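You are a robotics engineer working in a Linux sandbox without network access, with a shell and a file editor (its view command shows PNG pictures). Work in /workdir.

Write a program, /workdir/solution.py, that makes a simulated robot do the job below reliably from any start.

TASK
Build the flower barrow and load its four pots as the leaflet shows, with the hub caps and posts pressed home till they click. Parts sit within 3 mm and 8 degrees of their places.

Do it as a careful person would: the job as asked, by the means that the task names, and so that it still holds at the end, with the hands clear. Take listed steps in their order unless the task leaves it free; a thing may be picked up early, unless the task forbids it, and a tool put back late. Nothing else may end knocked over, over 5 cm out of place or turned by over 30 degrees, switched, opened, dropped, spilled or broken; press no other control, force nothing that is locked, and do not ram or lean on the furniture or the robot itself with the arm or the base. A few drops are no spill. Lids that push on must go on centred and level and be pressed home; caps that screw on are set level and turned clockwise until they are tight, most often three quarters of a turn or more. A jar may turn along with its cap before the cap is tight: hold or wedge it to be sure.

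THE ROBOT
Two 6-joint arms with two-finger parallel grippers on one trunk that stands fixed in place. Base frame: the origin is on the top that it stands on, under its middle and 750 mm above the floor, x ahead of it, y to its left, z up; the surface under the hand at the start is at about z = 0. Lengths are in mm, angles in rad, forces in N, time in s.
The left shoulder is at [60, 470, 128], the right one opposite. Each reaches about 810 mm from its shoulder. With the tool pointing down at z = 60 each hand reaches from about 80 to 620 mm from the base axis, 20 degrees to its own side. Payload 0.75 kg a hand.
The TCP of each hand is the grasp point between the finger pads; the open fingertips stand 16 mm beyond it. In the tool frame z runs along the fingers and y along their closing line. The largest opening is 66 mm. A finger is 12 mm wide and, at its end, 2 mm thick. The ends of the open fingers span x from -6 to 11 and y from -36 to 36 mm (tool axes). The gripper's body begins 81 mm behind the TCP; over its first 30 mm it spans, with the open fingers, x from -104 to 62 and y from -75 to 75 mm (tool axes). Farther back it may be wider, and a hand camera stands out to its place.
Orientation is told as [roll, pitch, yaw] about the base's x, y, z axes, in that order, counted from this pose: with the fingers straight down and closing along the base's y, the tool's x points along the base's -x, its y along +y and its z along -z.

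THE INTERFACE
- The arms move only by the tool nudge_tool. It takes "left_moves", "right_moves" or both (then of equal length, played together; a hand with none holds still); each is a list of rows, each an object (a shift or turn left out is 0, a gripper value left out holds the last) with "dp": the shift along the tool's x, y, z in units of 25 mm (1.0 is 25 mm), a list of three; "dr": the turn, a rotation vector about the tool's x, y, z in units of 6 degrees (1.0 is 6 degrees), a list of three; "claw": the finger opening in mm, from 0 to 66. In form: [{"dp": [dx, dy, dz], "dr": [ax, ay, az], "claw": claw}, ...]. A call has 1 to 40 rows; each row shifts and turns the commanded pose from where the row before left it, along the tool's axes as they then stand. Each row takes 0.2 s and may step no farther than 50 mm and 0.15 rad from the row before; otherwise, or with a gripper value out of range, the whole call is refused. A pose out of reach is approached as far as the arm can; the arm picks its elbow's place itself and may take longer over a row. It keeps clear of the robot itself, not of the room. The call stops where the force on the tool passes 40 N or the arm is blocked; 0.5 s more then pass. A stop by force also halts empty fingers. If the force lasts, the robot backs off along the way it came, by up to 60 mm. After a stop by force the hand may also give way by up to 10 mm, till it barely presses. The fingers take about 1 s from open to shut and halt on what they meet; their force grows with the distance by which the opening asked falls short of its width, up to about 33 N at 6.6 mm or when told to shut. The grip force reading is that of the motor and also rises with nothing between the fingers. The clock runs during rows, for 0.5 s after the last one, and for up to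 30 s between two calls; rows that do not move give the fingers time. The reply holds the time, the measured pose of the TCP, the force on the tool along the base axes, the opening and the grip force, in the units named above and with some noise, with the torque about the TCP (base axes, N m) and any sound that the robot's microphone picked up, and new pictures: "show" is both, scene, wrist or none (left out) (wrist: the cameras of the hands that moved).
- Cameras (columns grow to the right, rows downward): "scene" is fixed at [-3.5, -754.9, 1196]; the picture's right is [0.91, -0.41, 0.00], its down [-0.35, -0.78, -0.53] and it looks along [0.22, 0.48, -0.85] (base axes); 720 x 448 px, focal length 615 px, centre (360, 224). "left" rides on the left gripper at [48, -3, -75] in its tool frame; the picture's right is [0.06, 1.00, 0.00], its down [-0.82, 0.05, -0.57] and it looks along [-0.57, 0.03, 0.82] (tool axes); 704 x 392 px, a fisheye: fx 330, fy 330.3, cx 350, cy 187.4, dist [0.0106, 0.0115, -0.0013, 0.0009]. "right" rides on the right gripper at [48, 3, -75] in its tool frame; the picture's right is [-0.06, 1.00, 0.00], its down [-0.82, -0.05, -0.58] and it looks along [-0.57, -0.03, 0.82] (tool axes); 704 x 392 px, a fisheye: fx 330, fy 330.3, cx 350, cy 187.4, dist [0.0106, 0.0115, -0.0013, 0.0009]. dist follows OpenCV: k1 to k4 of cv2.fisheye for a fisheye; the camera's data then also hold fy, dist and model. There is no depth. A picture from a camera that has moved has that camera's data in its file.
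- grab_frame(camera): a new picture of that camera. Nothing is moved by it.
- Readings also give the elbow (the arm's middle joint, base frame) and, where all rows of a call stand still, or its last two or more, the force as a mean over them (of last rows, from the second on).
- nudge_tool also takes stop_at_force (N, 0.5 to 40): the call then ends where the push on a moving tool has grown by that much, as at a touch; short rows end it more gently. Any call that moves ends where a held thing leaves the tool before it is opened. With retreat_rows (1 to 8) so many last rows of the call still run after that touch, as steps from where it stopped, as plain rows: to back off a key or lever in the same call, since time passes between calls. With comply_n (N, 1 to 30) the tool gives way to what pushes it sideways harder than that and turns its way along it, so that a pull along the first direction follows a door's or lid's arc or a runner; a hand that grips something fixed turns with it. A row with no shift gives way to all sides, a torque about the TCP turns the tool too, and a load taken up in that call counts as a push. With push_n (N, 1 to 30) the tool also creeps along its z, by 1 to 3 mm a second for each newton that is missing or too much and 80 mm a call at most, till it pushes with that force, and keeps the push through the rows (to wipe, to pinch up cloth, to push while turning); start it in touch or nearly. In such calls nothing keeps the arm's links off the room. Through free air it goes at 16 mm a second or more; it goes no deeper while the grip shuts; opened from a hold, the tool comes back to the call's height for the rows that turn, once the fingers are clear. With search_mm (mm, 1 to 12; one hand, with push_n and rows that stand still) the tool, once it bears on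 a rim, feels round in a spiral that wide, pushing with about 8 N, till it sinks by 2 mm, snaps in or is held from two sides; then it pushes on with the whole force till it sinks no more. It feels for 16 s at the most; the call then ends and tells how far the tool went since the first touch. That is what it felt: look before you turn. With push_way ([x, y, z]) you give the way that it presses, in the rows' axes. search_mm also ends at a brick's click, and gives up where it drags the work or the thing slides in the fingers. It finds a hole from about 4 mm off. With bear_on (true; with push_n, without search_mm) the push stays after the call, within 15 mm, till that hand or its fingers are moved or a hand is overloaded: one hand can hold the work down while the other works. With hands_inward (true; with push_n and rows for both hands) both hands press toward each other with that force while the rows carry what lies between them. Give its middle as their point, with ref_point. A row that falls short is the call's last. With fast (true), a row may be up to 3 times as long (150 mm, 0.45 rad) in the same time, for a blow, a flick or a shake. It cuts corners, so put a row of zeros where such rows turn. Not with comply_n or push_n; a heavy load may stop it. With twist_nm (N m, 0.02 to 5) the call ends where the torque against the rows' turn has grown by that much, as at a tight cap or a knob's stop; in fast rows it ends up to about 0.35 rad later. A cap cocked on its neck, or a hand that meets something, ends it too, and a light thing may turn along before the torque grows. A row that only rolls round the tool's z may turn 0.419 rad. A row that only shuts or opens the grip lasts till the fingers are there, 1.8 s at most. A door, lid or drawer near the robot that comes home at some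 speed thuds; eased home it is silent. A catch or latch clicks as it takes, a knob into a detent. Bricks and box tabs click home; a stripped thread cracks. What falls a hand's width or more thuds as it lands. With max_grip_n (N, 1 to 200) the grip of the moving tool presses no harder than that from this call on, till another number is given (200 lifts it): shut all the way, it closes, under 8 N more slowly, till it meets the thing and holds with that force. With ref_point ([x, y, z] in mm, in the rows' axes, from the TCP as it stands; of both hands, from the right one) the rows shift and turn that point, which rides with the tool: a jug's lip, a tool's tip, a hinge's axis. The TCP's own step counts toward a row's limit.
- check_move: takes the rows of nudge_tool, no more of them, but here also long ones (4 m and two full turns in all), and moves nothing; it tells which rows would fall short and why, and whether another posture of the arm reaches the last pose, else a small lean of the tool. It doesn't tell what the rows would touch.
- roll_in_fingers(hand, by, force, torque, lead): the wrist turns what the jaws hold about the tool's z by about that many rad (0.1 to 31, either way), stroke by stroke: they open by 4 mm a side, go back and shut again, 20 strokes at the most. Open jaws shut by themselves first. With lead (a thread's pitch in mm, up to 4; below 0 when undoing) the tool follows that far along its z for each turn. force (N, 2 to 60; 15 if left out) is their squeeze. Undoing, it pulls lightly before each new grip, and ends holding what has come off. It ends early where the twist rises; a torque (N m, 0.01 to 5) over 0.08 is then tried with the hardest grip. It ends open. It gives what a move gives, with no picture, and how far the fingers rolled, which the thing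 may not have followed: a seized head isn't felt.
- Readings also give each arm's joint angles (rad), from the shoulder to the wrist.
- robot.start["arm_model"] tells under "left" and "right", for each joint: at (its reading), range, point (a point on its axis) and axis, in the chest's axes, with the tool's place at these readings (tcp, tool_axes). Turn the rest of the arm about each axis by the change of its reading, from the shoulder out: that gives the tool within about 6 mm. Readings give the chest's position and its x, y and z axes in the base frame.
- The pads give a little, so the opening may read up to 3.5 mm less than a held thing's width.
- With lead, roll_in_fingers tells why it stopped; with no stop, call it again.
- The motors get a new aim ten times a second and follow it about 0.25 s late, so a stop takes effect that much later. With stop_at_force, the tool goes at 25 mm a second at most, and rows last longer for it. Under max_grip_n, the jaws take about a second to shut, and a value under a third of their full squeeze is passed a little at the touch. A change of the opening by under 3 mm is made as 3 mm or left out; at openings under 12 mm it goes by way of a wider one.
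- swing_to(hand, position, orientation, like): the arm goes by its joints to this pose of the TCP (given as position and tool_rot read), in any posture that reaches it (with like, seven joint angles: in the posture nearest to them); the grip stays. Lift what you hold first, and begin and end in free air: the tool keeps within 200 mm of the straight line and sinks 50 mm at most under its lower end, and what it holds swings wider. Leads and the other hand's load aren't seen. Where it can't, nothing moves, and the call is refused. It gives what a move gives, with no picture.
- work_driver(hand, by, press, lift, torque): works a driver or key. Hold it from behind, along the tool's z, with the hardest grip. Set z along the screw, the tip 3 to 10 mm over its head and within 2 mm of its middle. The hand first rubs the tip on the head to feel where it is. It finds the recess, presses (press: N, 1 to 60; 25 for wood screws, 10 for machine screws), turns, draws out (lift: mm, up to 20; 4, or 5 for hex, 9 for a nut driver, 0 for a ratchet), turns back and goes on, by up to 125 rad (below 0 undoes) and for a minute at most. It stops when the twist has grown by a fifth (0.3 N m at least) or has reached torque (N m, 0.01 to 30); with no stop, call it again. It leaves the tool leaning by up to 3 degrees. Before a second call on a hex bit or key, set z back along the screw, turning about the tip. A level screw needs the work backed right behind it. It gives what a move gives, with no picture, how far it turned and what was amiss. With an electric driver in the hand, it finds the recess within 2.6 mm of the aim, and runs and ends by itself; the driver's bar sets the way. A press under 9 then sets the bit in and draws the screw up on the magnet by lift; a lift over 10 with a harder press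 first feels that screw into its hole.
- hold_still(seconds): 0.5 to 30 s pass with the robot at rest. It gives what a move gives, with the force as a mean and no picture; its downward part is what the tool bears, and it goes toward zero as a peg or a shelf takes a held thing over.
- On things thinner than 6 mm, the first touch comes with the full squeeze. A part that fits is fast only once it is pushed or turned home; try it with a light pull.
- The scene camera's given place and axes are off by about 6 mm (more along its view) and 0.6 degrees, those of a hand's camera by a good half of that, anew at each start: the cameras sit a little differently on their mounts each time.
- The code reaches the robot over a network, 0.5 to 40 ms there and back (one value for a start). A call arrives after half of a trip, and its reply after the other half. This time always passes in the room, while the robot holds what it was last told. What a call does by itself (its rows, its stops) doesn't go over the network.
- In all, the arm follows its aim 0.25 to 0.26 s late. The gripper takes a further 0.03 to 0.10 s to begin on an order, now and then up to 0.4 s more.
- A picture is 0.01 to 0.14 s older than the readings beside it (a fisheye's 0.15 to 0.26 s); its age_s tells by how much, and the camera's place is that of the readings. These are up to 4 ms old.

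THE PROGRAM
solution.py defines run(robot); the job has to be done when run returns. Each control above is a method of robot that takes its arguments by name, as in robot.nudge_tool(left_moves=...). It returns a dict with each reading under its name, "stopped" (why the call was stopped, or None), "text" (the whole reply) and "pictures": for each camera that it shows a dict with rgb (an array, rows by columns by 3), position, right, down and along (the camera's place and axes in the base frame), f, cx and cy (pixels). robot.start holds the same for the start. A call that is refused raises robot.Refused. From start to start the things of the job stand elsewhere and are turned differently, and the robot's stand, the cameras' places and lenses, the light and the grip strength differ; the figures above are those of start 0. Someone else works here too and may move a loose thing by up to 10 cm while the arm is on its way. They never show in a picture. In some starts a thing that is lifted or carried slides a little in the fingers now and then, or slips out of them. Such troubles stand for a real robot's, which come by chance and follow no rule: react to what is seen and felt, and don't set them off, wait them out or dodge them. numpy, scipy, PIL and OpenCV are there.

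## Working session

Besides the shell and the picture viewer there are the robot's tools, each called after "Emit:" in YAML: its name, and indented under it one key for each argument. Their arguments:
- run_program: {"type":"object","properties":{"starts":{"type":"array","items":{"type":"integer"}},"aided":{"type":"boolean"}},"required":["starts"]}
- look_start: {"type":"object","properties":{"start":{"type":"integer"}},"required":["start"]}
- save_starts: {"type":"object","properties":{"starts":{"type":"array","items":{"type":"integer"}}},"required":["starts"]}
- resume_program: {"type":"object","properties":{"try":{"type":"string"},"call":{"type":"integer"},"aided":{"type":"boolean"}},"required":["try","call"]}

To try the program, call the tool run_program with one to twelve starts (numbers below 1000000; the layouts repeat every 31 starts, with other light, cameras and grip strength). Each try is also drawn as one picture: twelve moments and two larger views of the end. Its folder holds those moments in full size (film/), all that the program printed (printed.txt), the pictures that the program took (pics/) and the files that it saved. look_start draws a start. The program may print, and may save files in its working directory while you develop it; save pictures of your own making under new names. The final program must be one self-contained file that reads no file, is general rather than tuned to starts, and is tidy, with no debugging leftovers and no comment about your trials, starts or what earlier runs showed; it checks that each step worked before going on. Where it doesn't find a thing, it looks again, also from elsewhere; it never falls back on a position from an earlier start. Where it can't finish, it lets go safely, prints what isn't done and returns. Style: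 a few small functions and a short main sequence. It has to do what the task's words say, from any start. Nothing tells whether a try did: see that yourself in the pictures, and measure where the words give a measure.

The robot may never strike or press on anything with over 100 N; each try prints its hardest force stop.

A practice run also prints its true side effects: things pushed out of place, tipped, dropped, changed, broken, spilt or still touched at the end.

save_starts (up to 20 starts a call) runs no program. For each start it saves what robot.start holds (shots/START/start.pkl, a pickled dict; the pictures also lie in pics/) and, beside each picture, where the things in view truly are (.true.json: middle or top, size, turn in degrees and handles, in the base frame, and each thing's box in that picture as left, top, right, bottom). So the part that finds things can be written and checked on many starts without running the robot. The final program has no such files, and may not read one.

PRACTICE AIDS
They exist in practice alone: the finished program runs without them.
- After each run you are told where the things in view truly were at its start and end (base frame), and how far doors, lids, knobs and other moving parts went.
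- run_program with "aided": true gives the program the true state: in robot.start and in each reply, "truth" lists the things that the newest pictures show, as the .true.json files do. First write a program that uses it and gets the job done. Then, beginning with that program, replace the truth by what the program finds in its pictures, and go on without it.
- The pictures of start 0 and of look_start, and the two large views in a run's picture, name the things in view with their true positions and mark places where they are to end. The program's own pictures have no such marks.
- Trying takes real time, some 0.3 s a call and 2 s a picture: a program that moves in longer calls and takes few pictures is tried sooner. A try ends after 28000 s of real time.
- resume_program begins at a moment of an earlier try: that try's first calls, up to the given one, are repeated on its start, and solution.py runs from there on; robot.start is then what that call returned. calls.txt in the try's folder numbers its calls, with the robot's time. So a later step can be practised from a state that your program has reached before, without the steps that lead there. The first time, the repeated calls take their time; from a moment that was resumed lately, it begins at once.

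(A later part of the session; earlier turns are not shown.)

View /workdir/v/b.png

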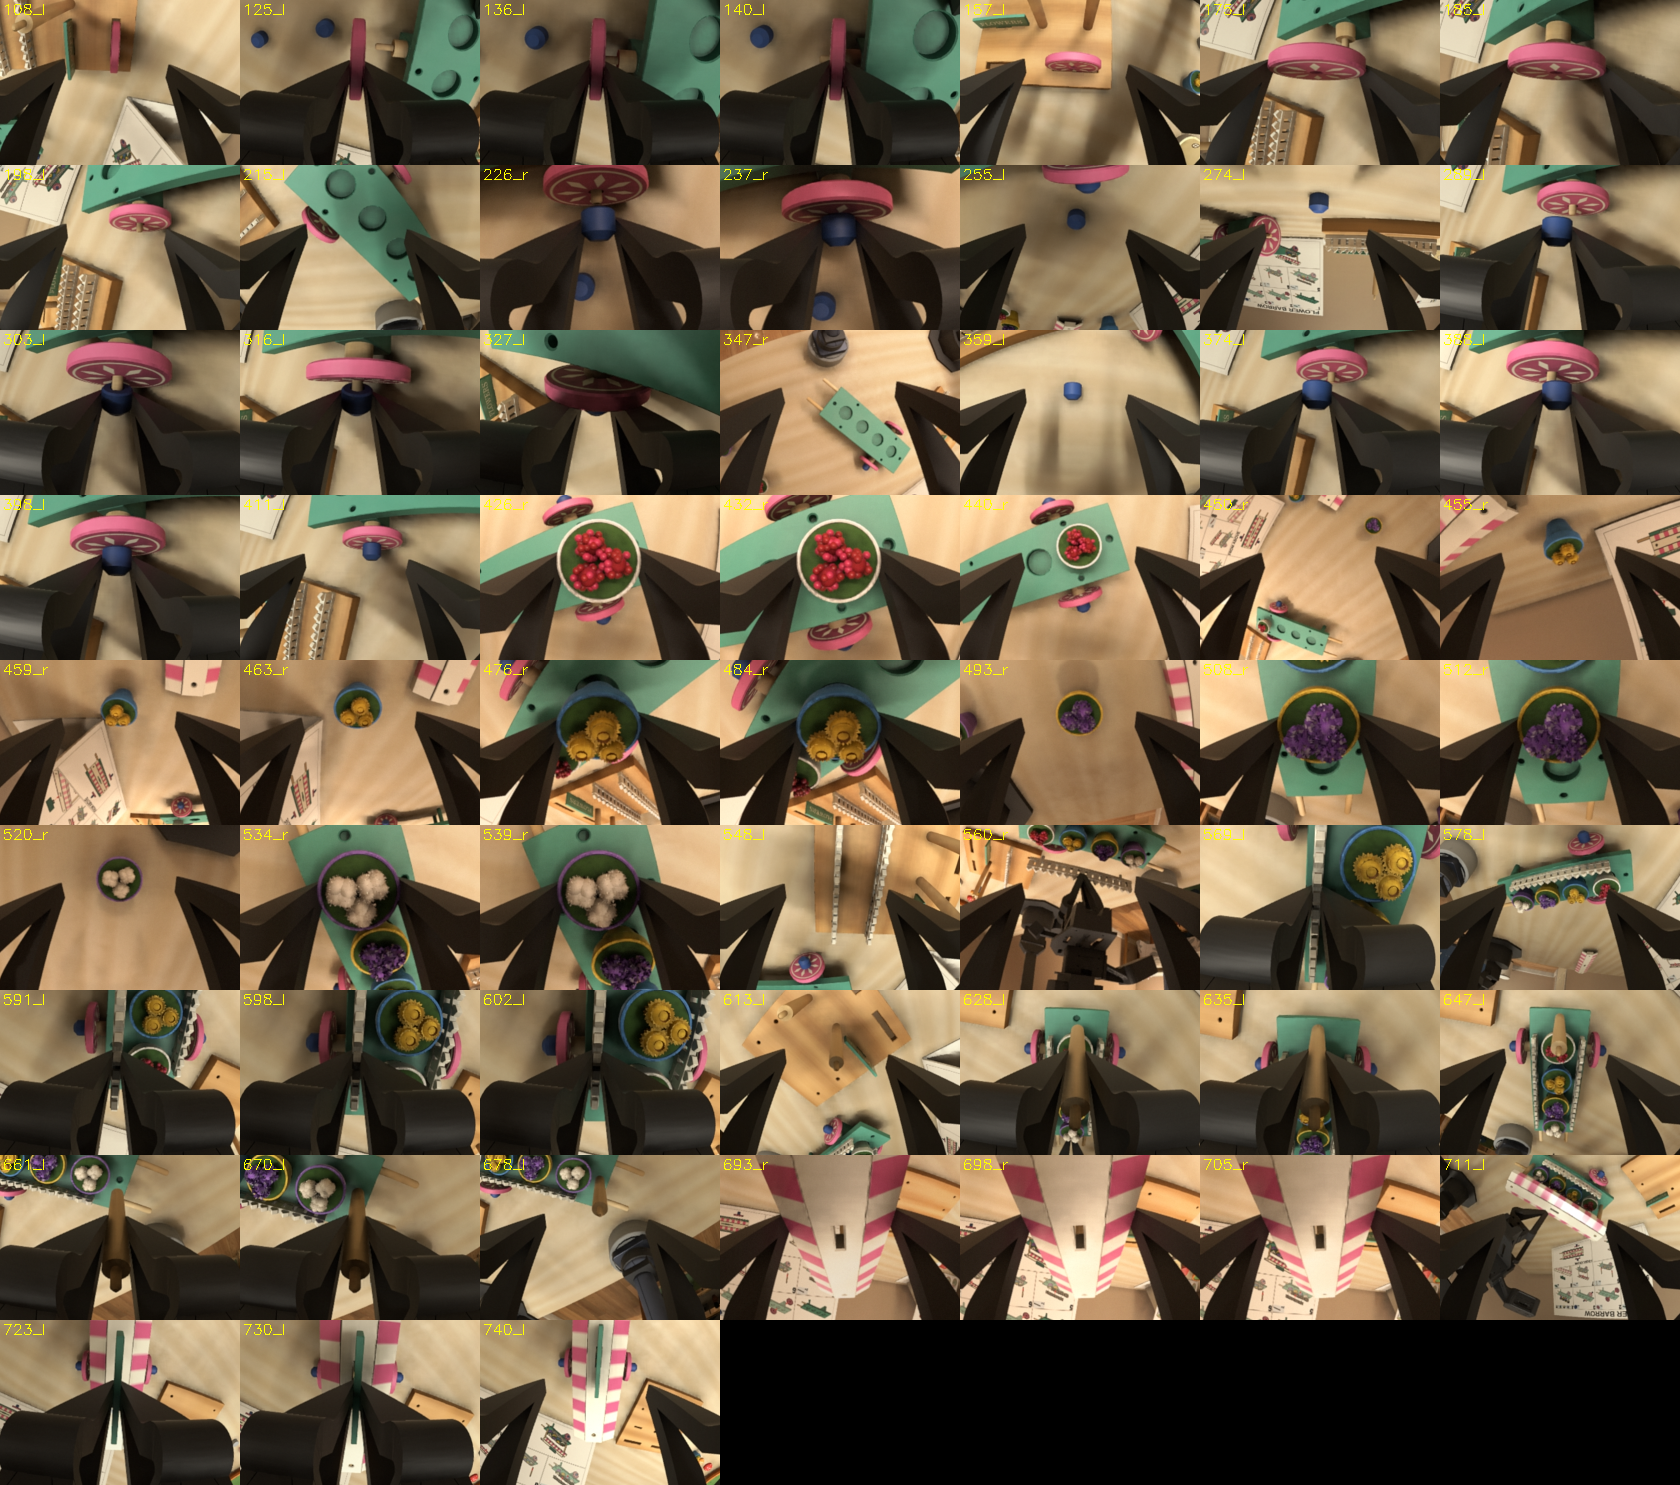

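View /workdir/v/c.png

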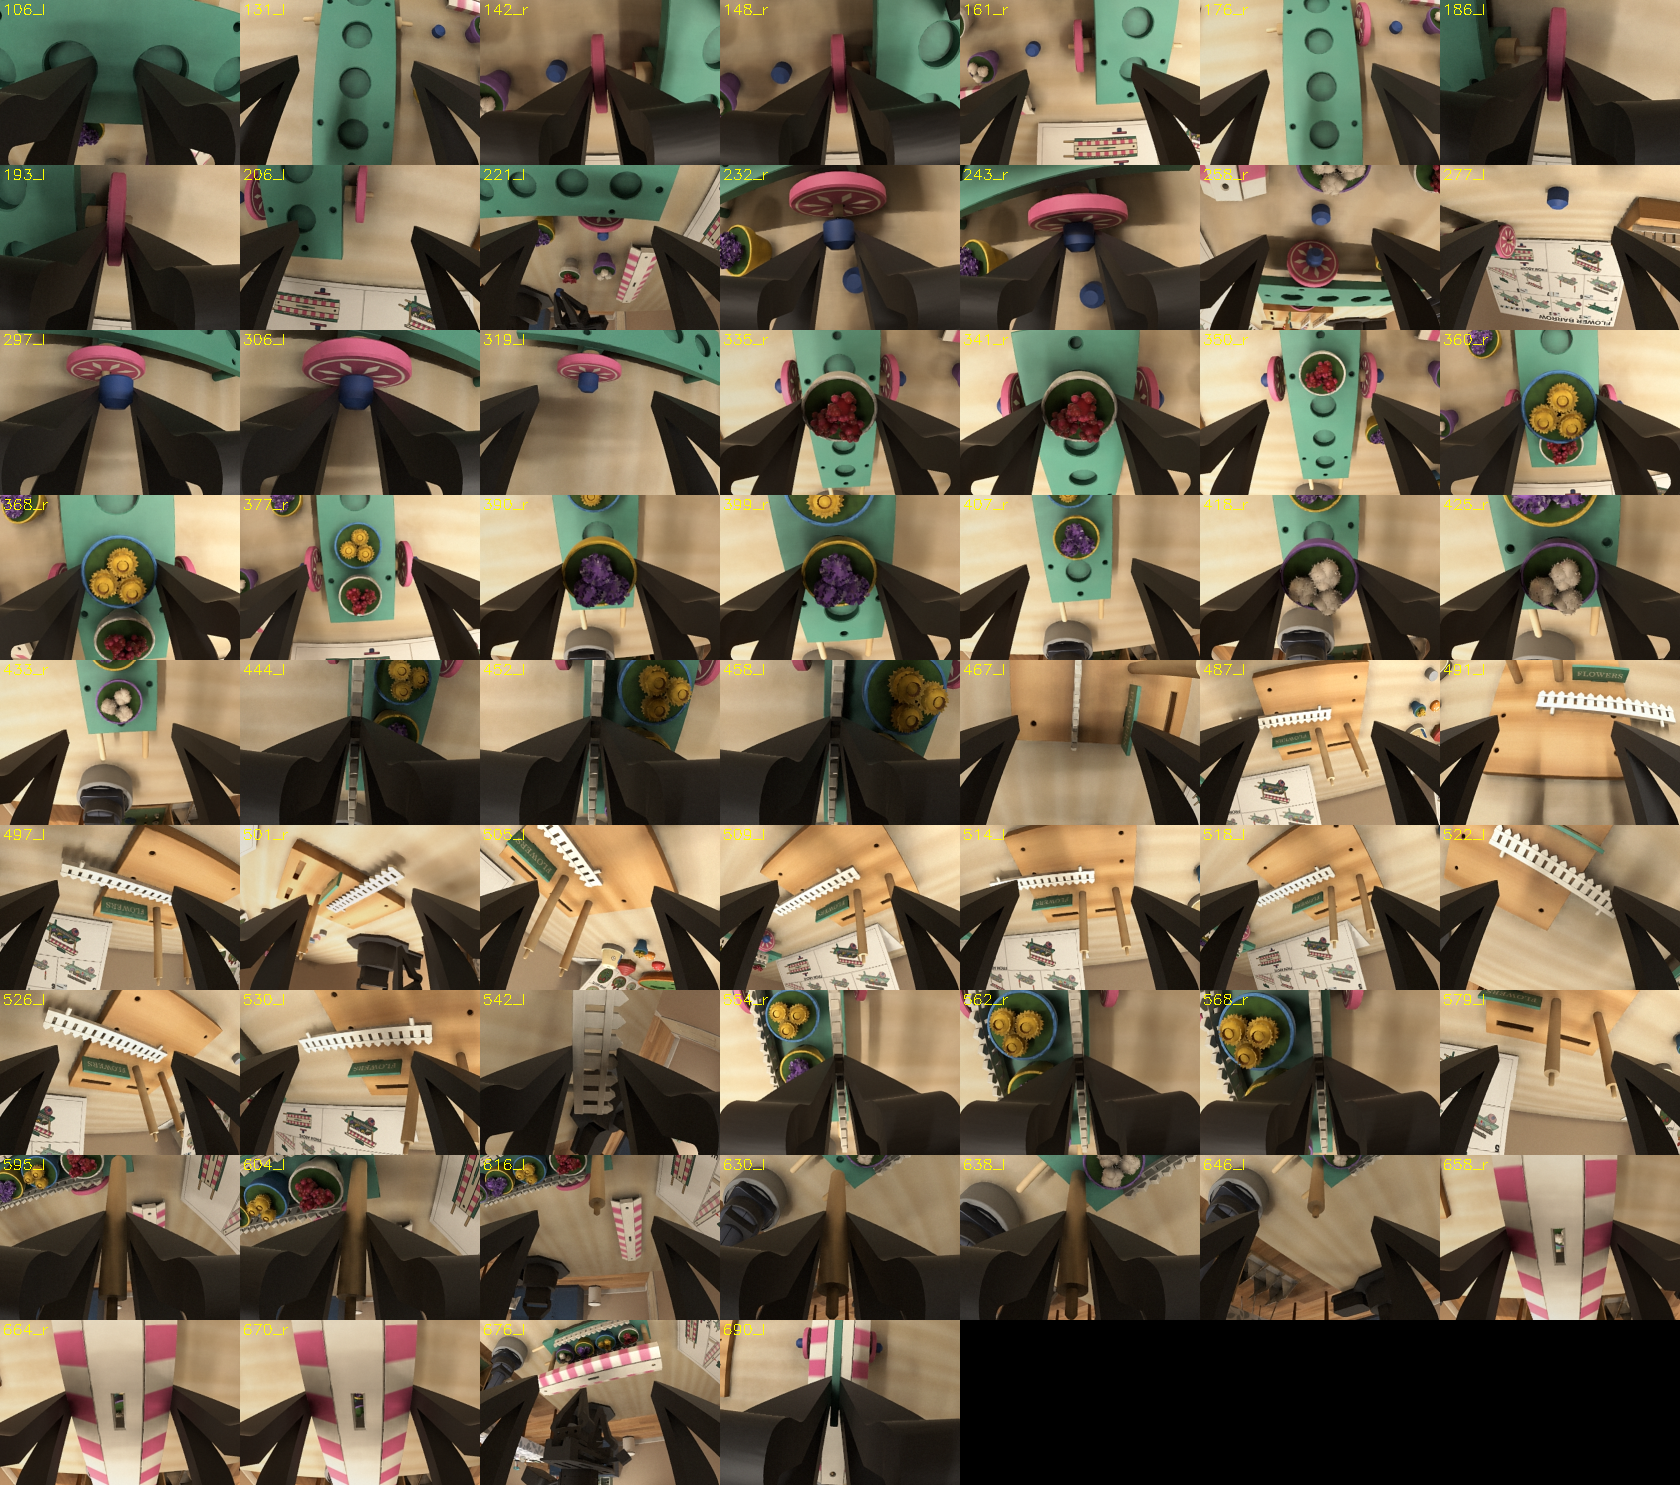

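View /workdir/v/d.png

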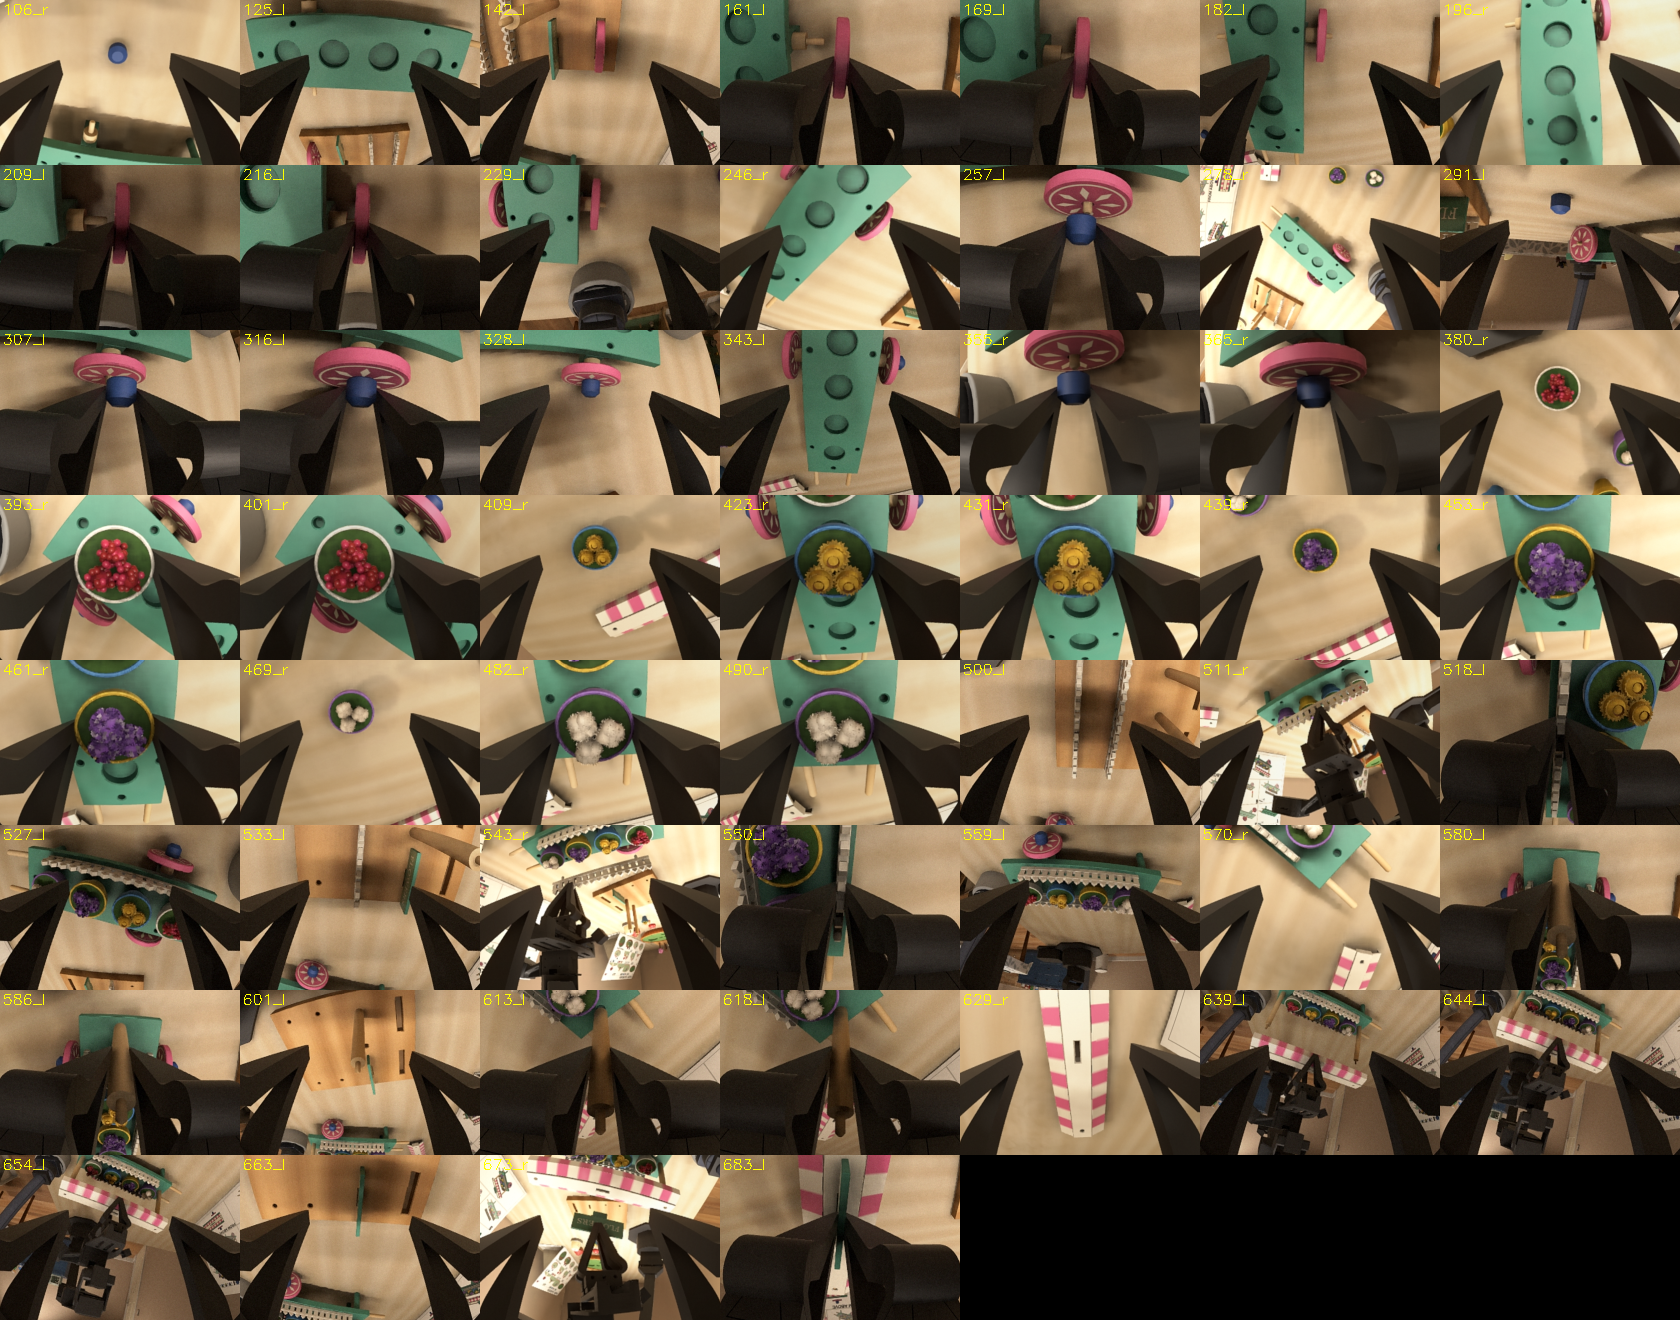

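View /workdir/v/e.png

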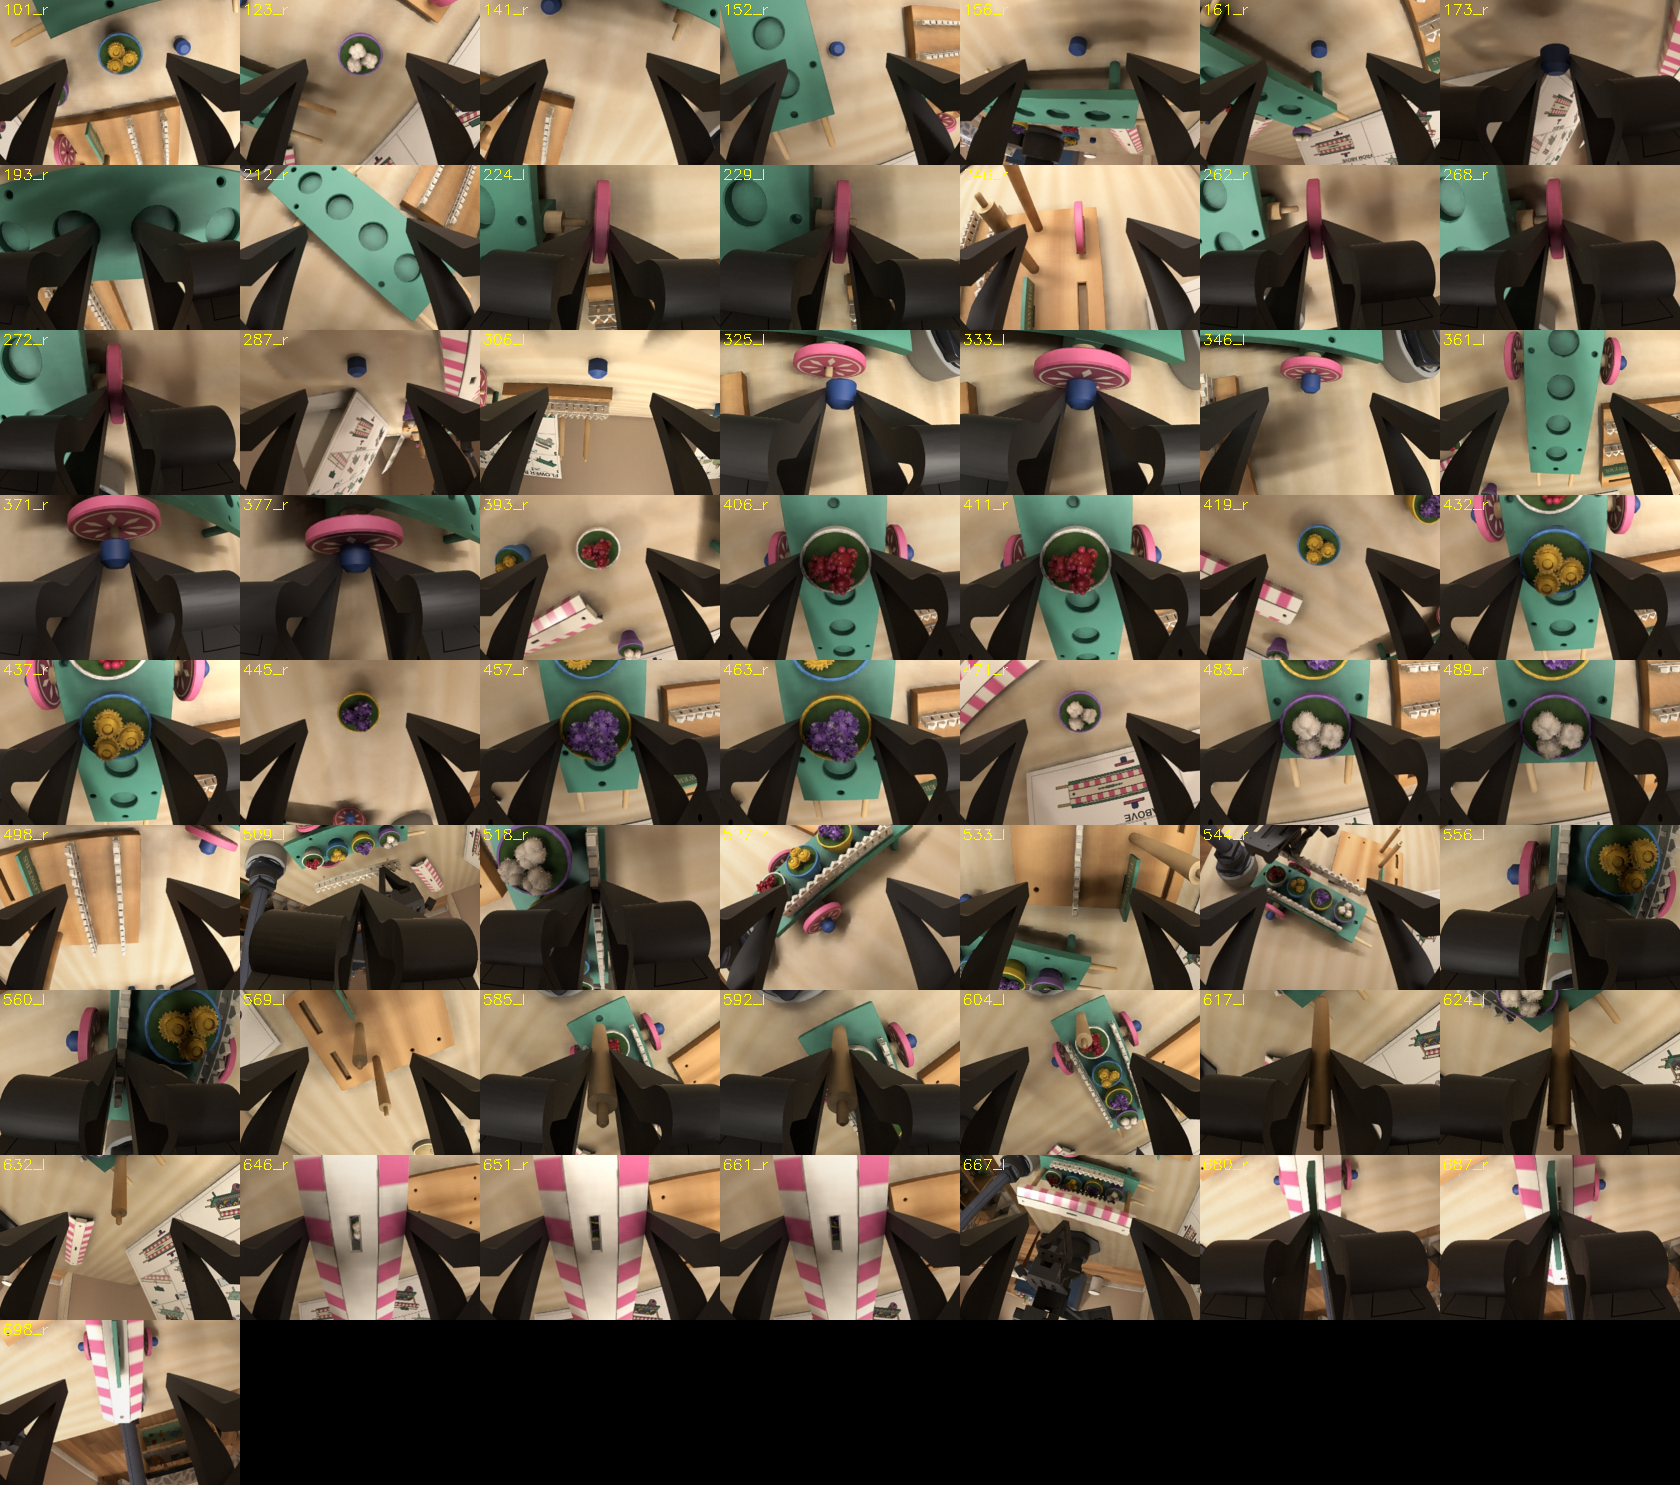

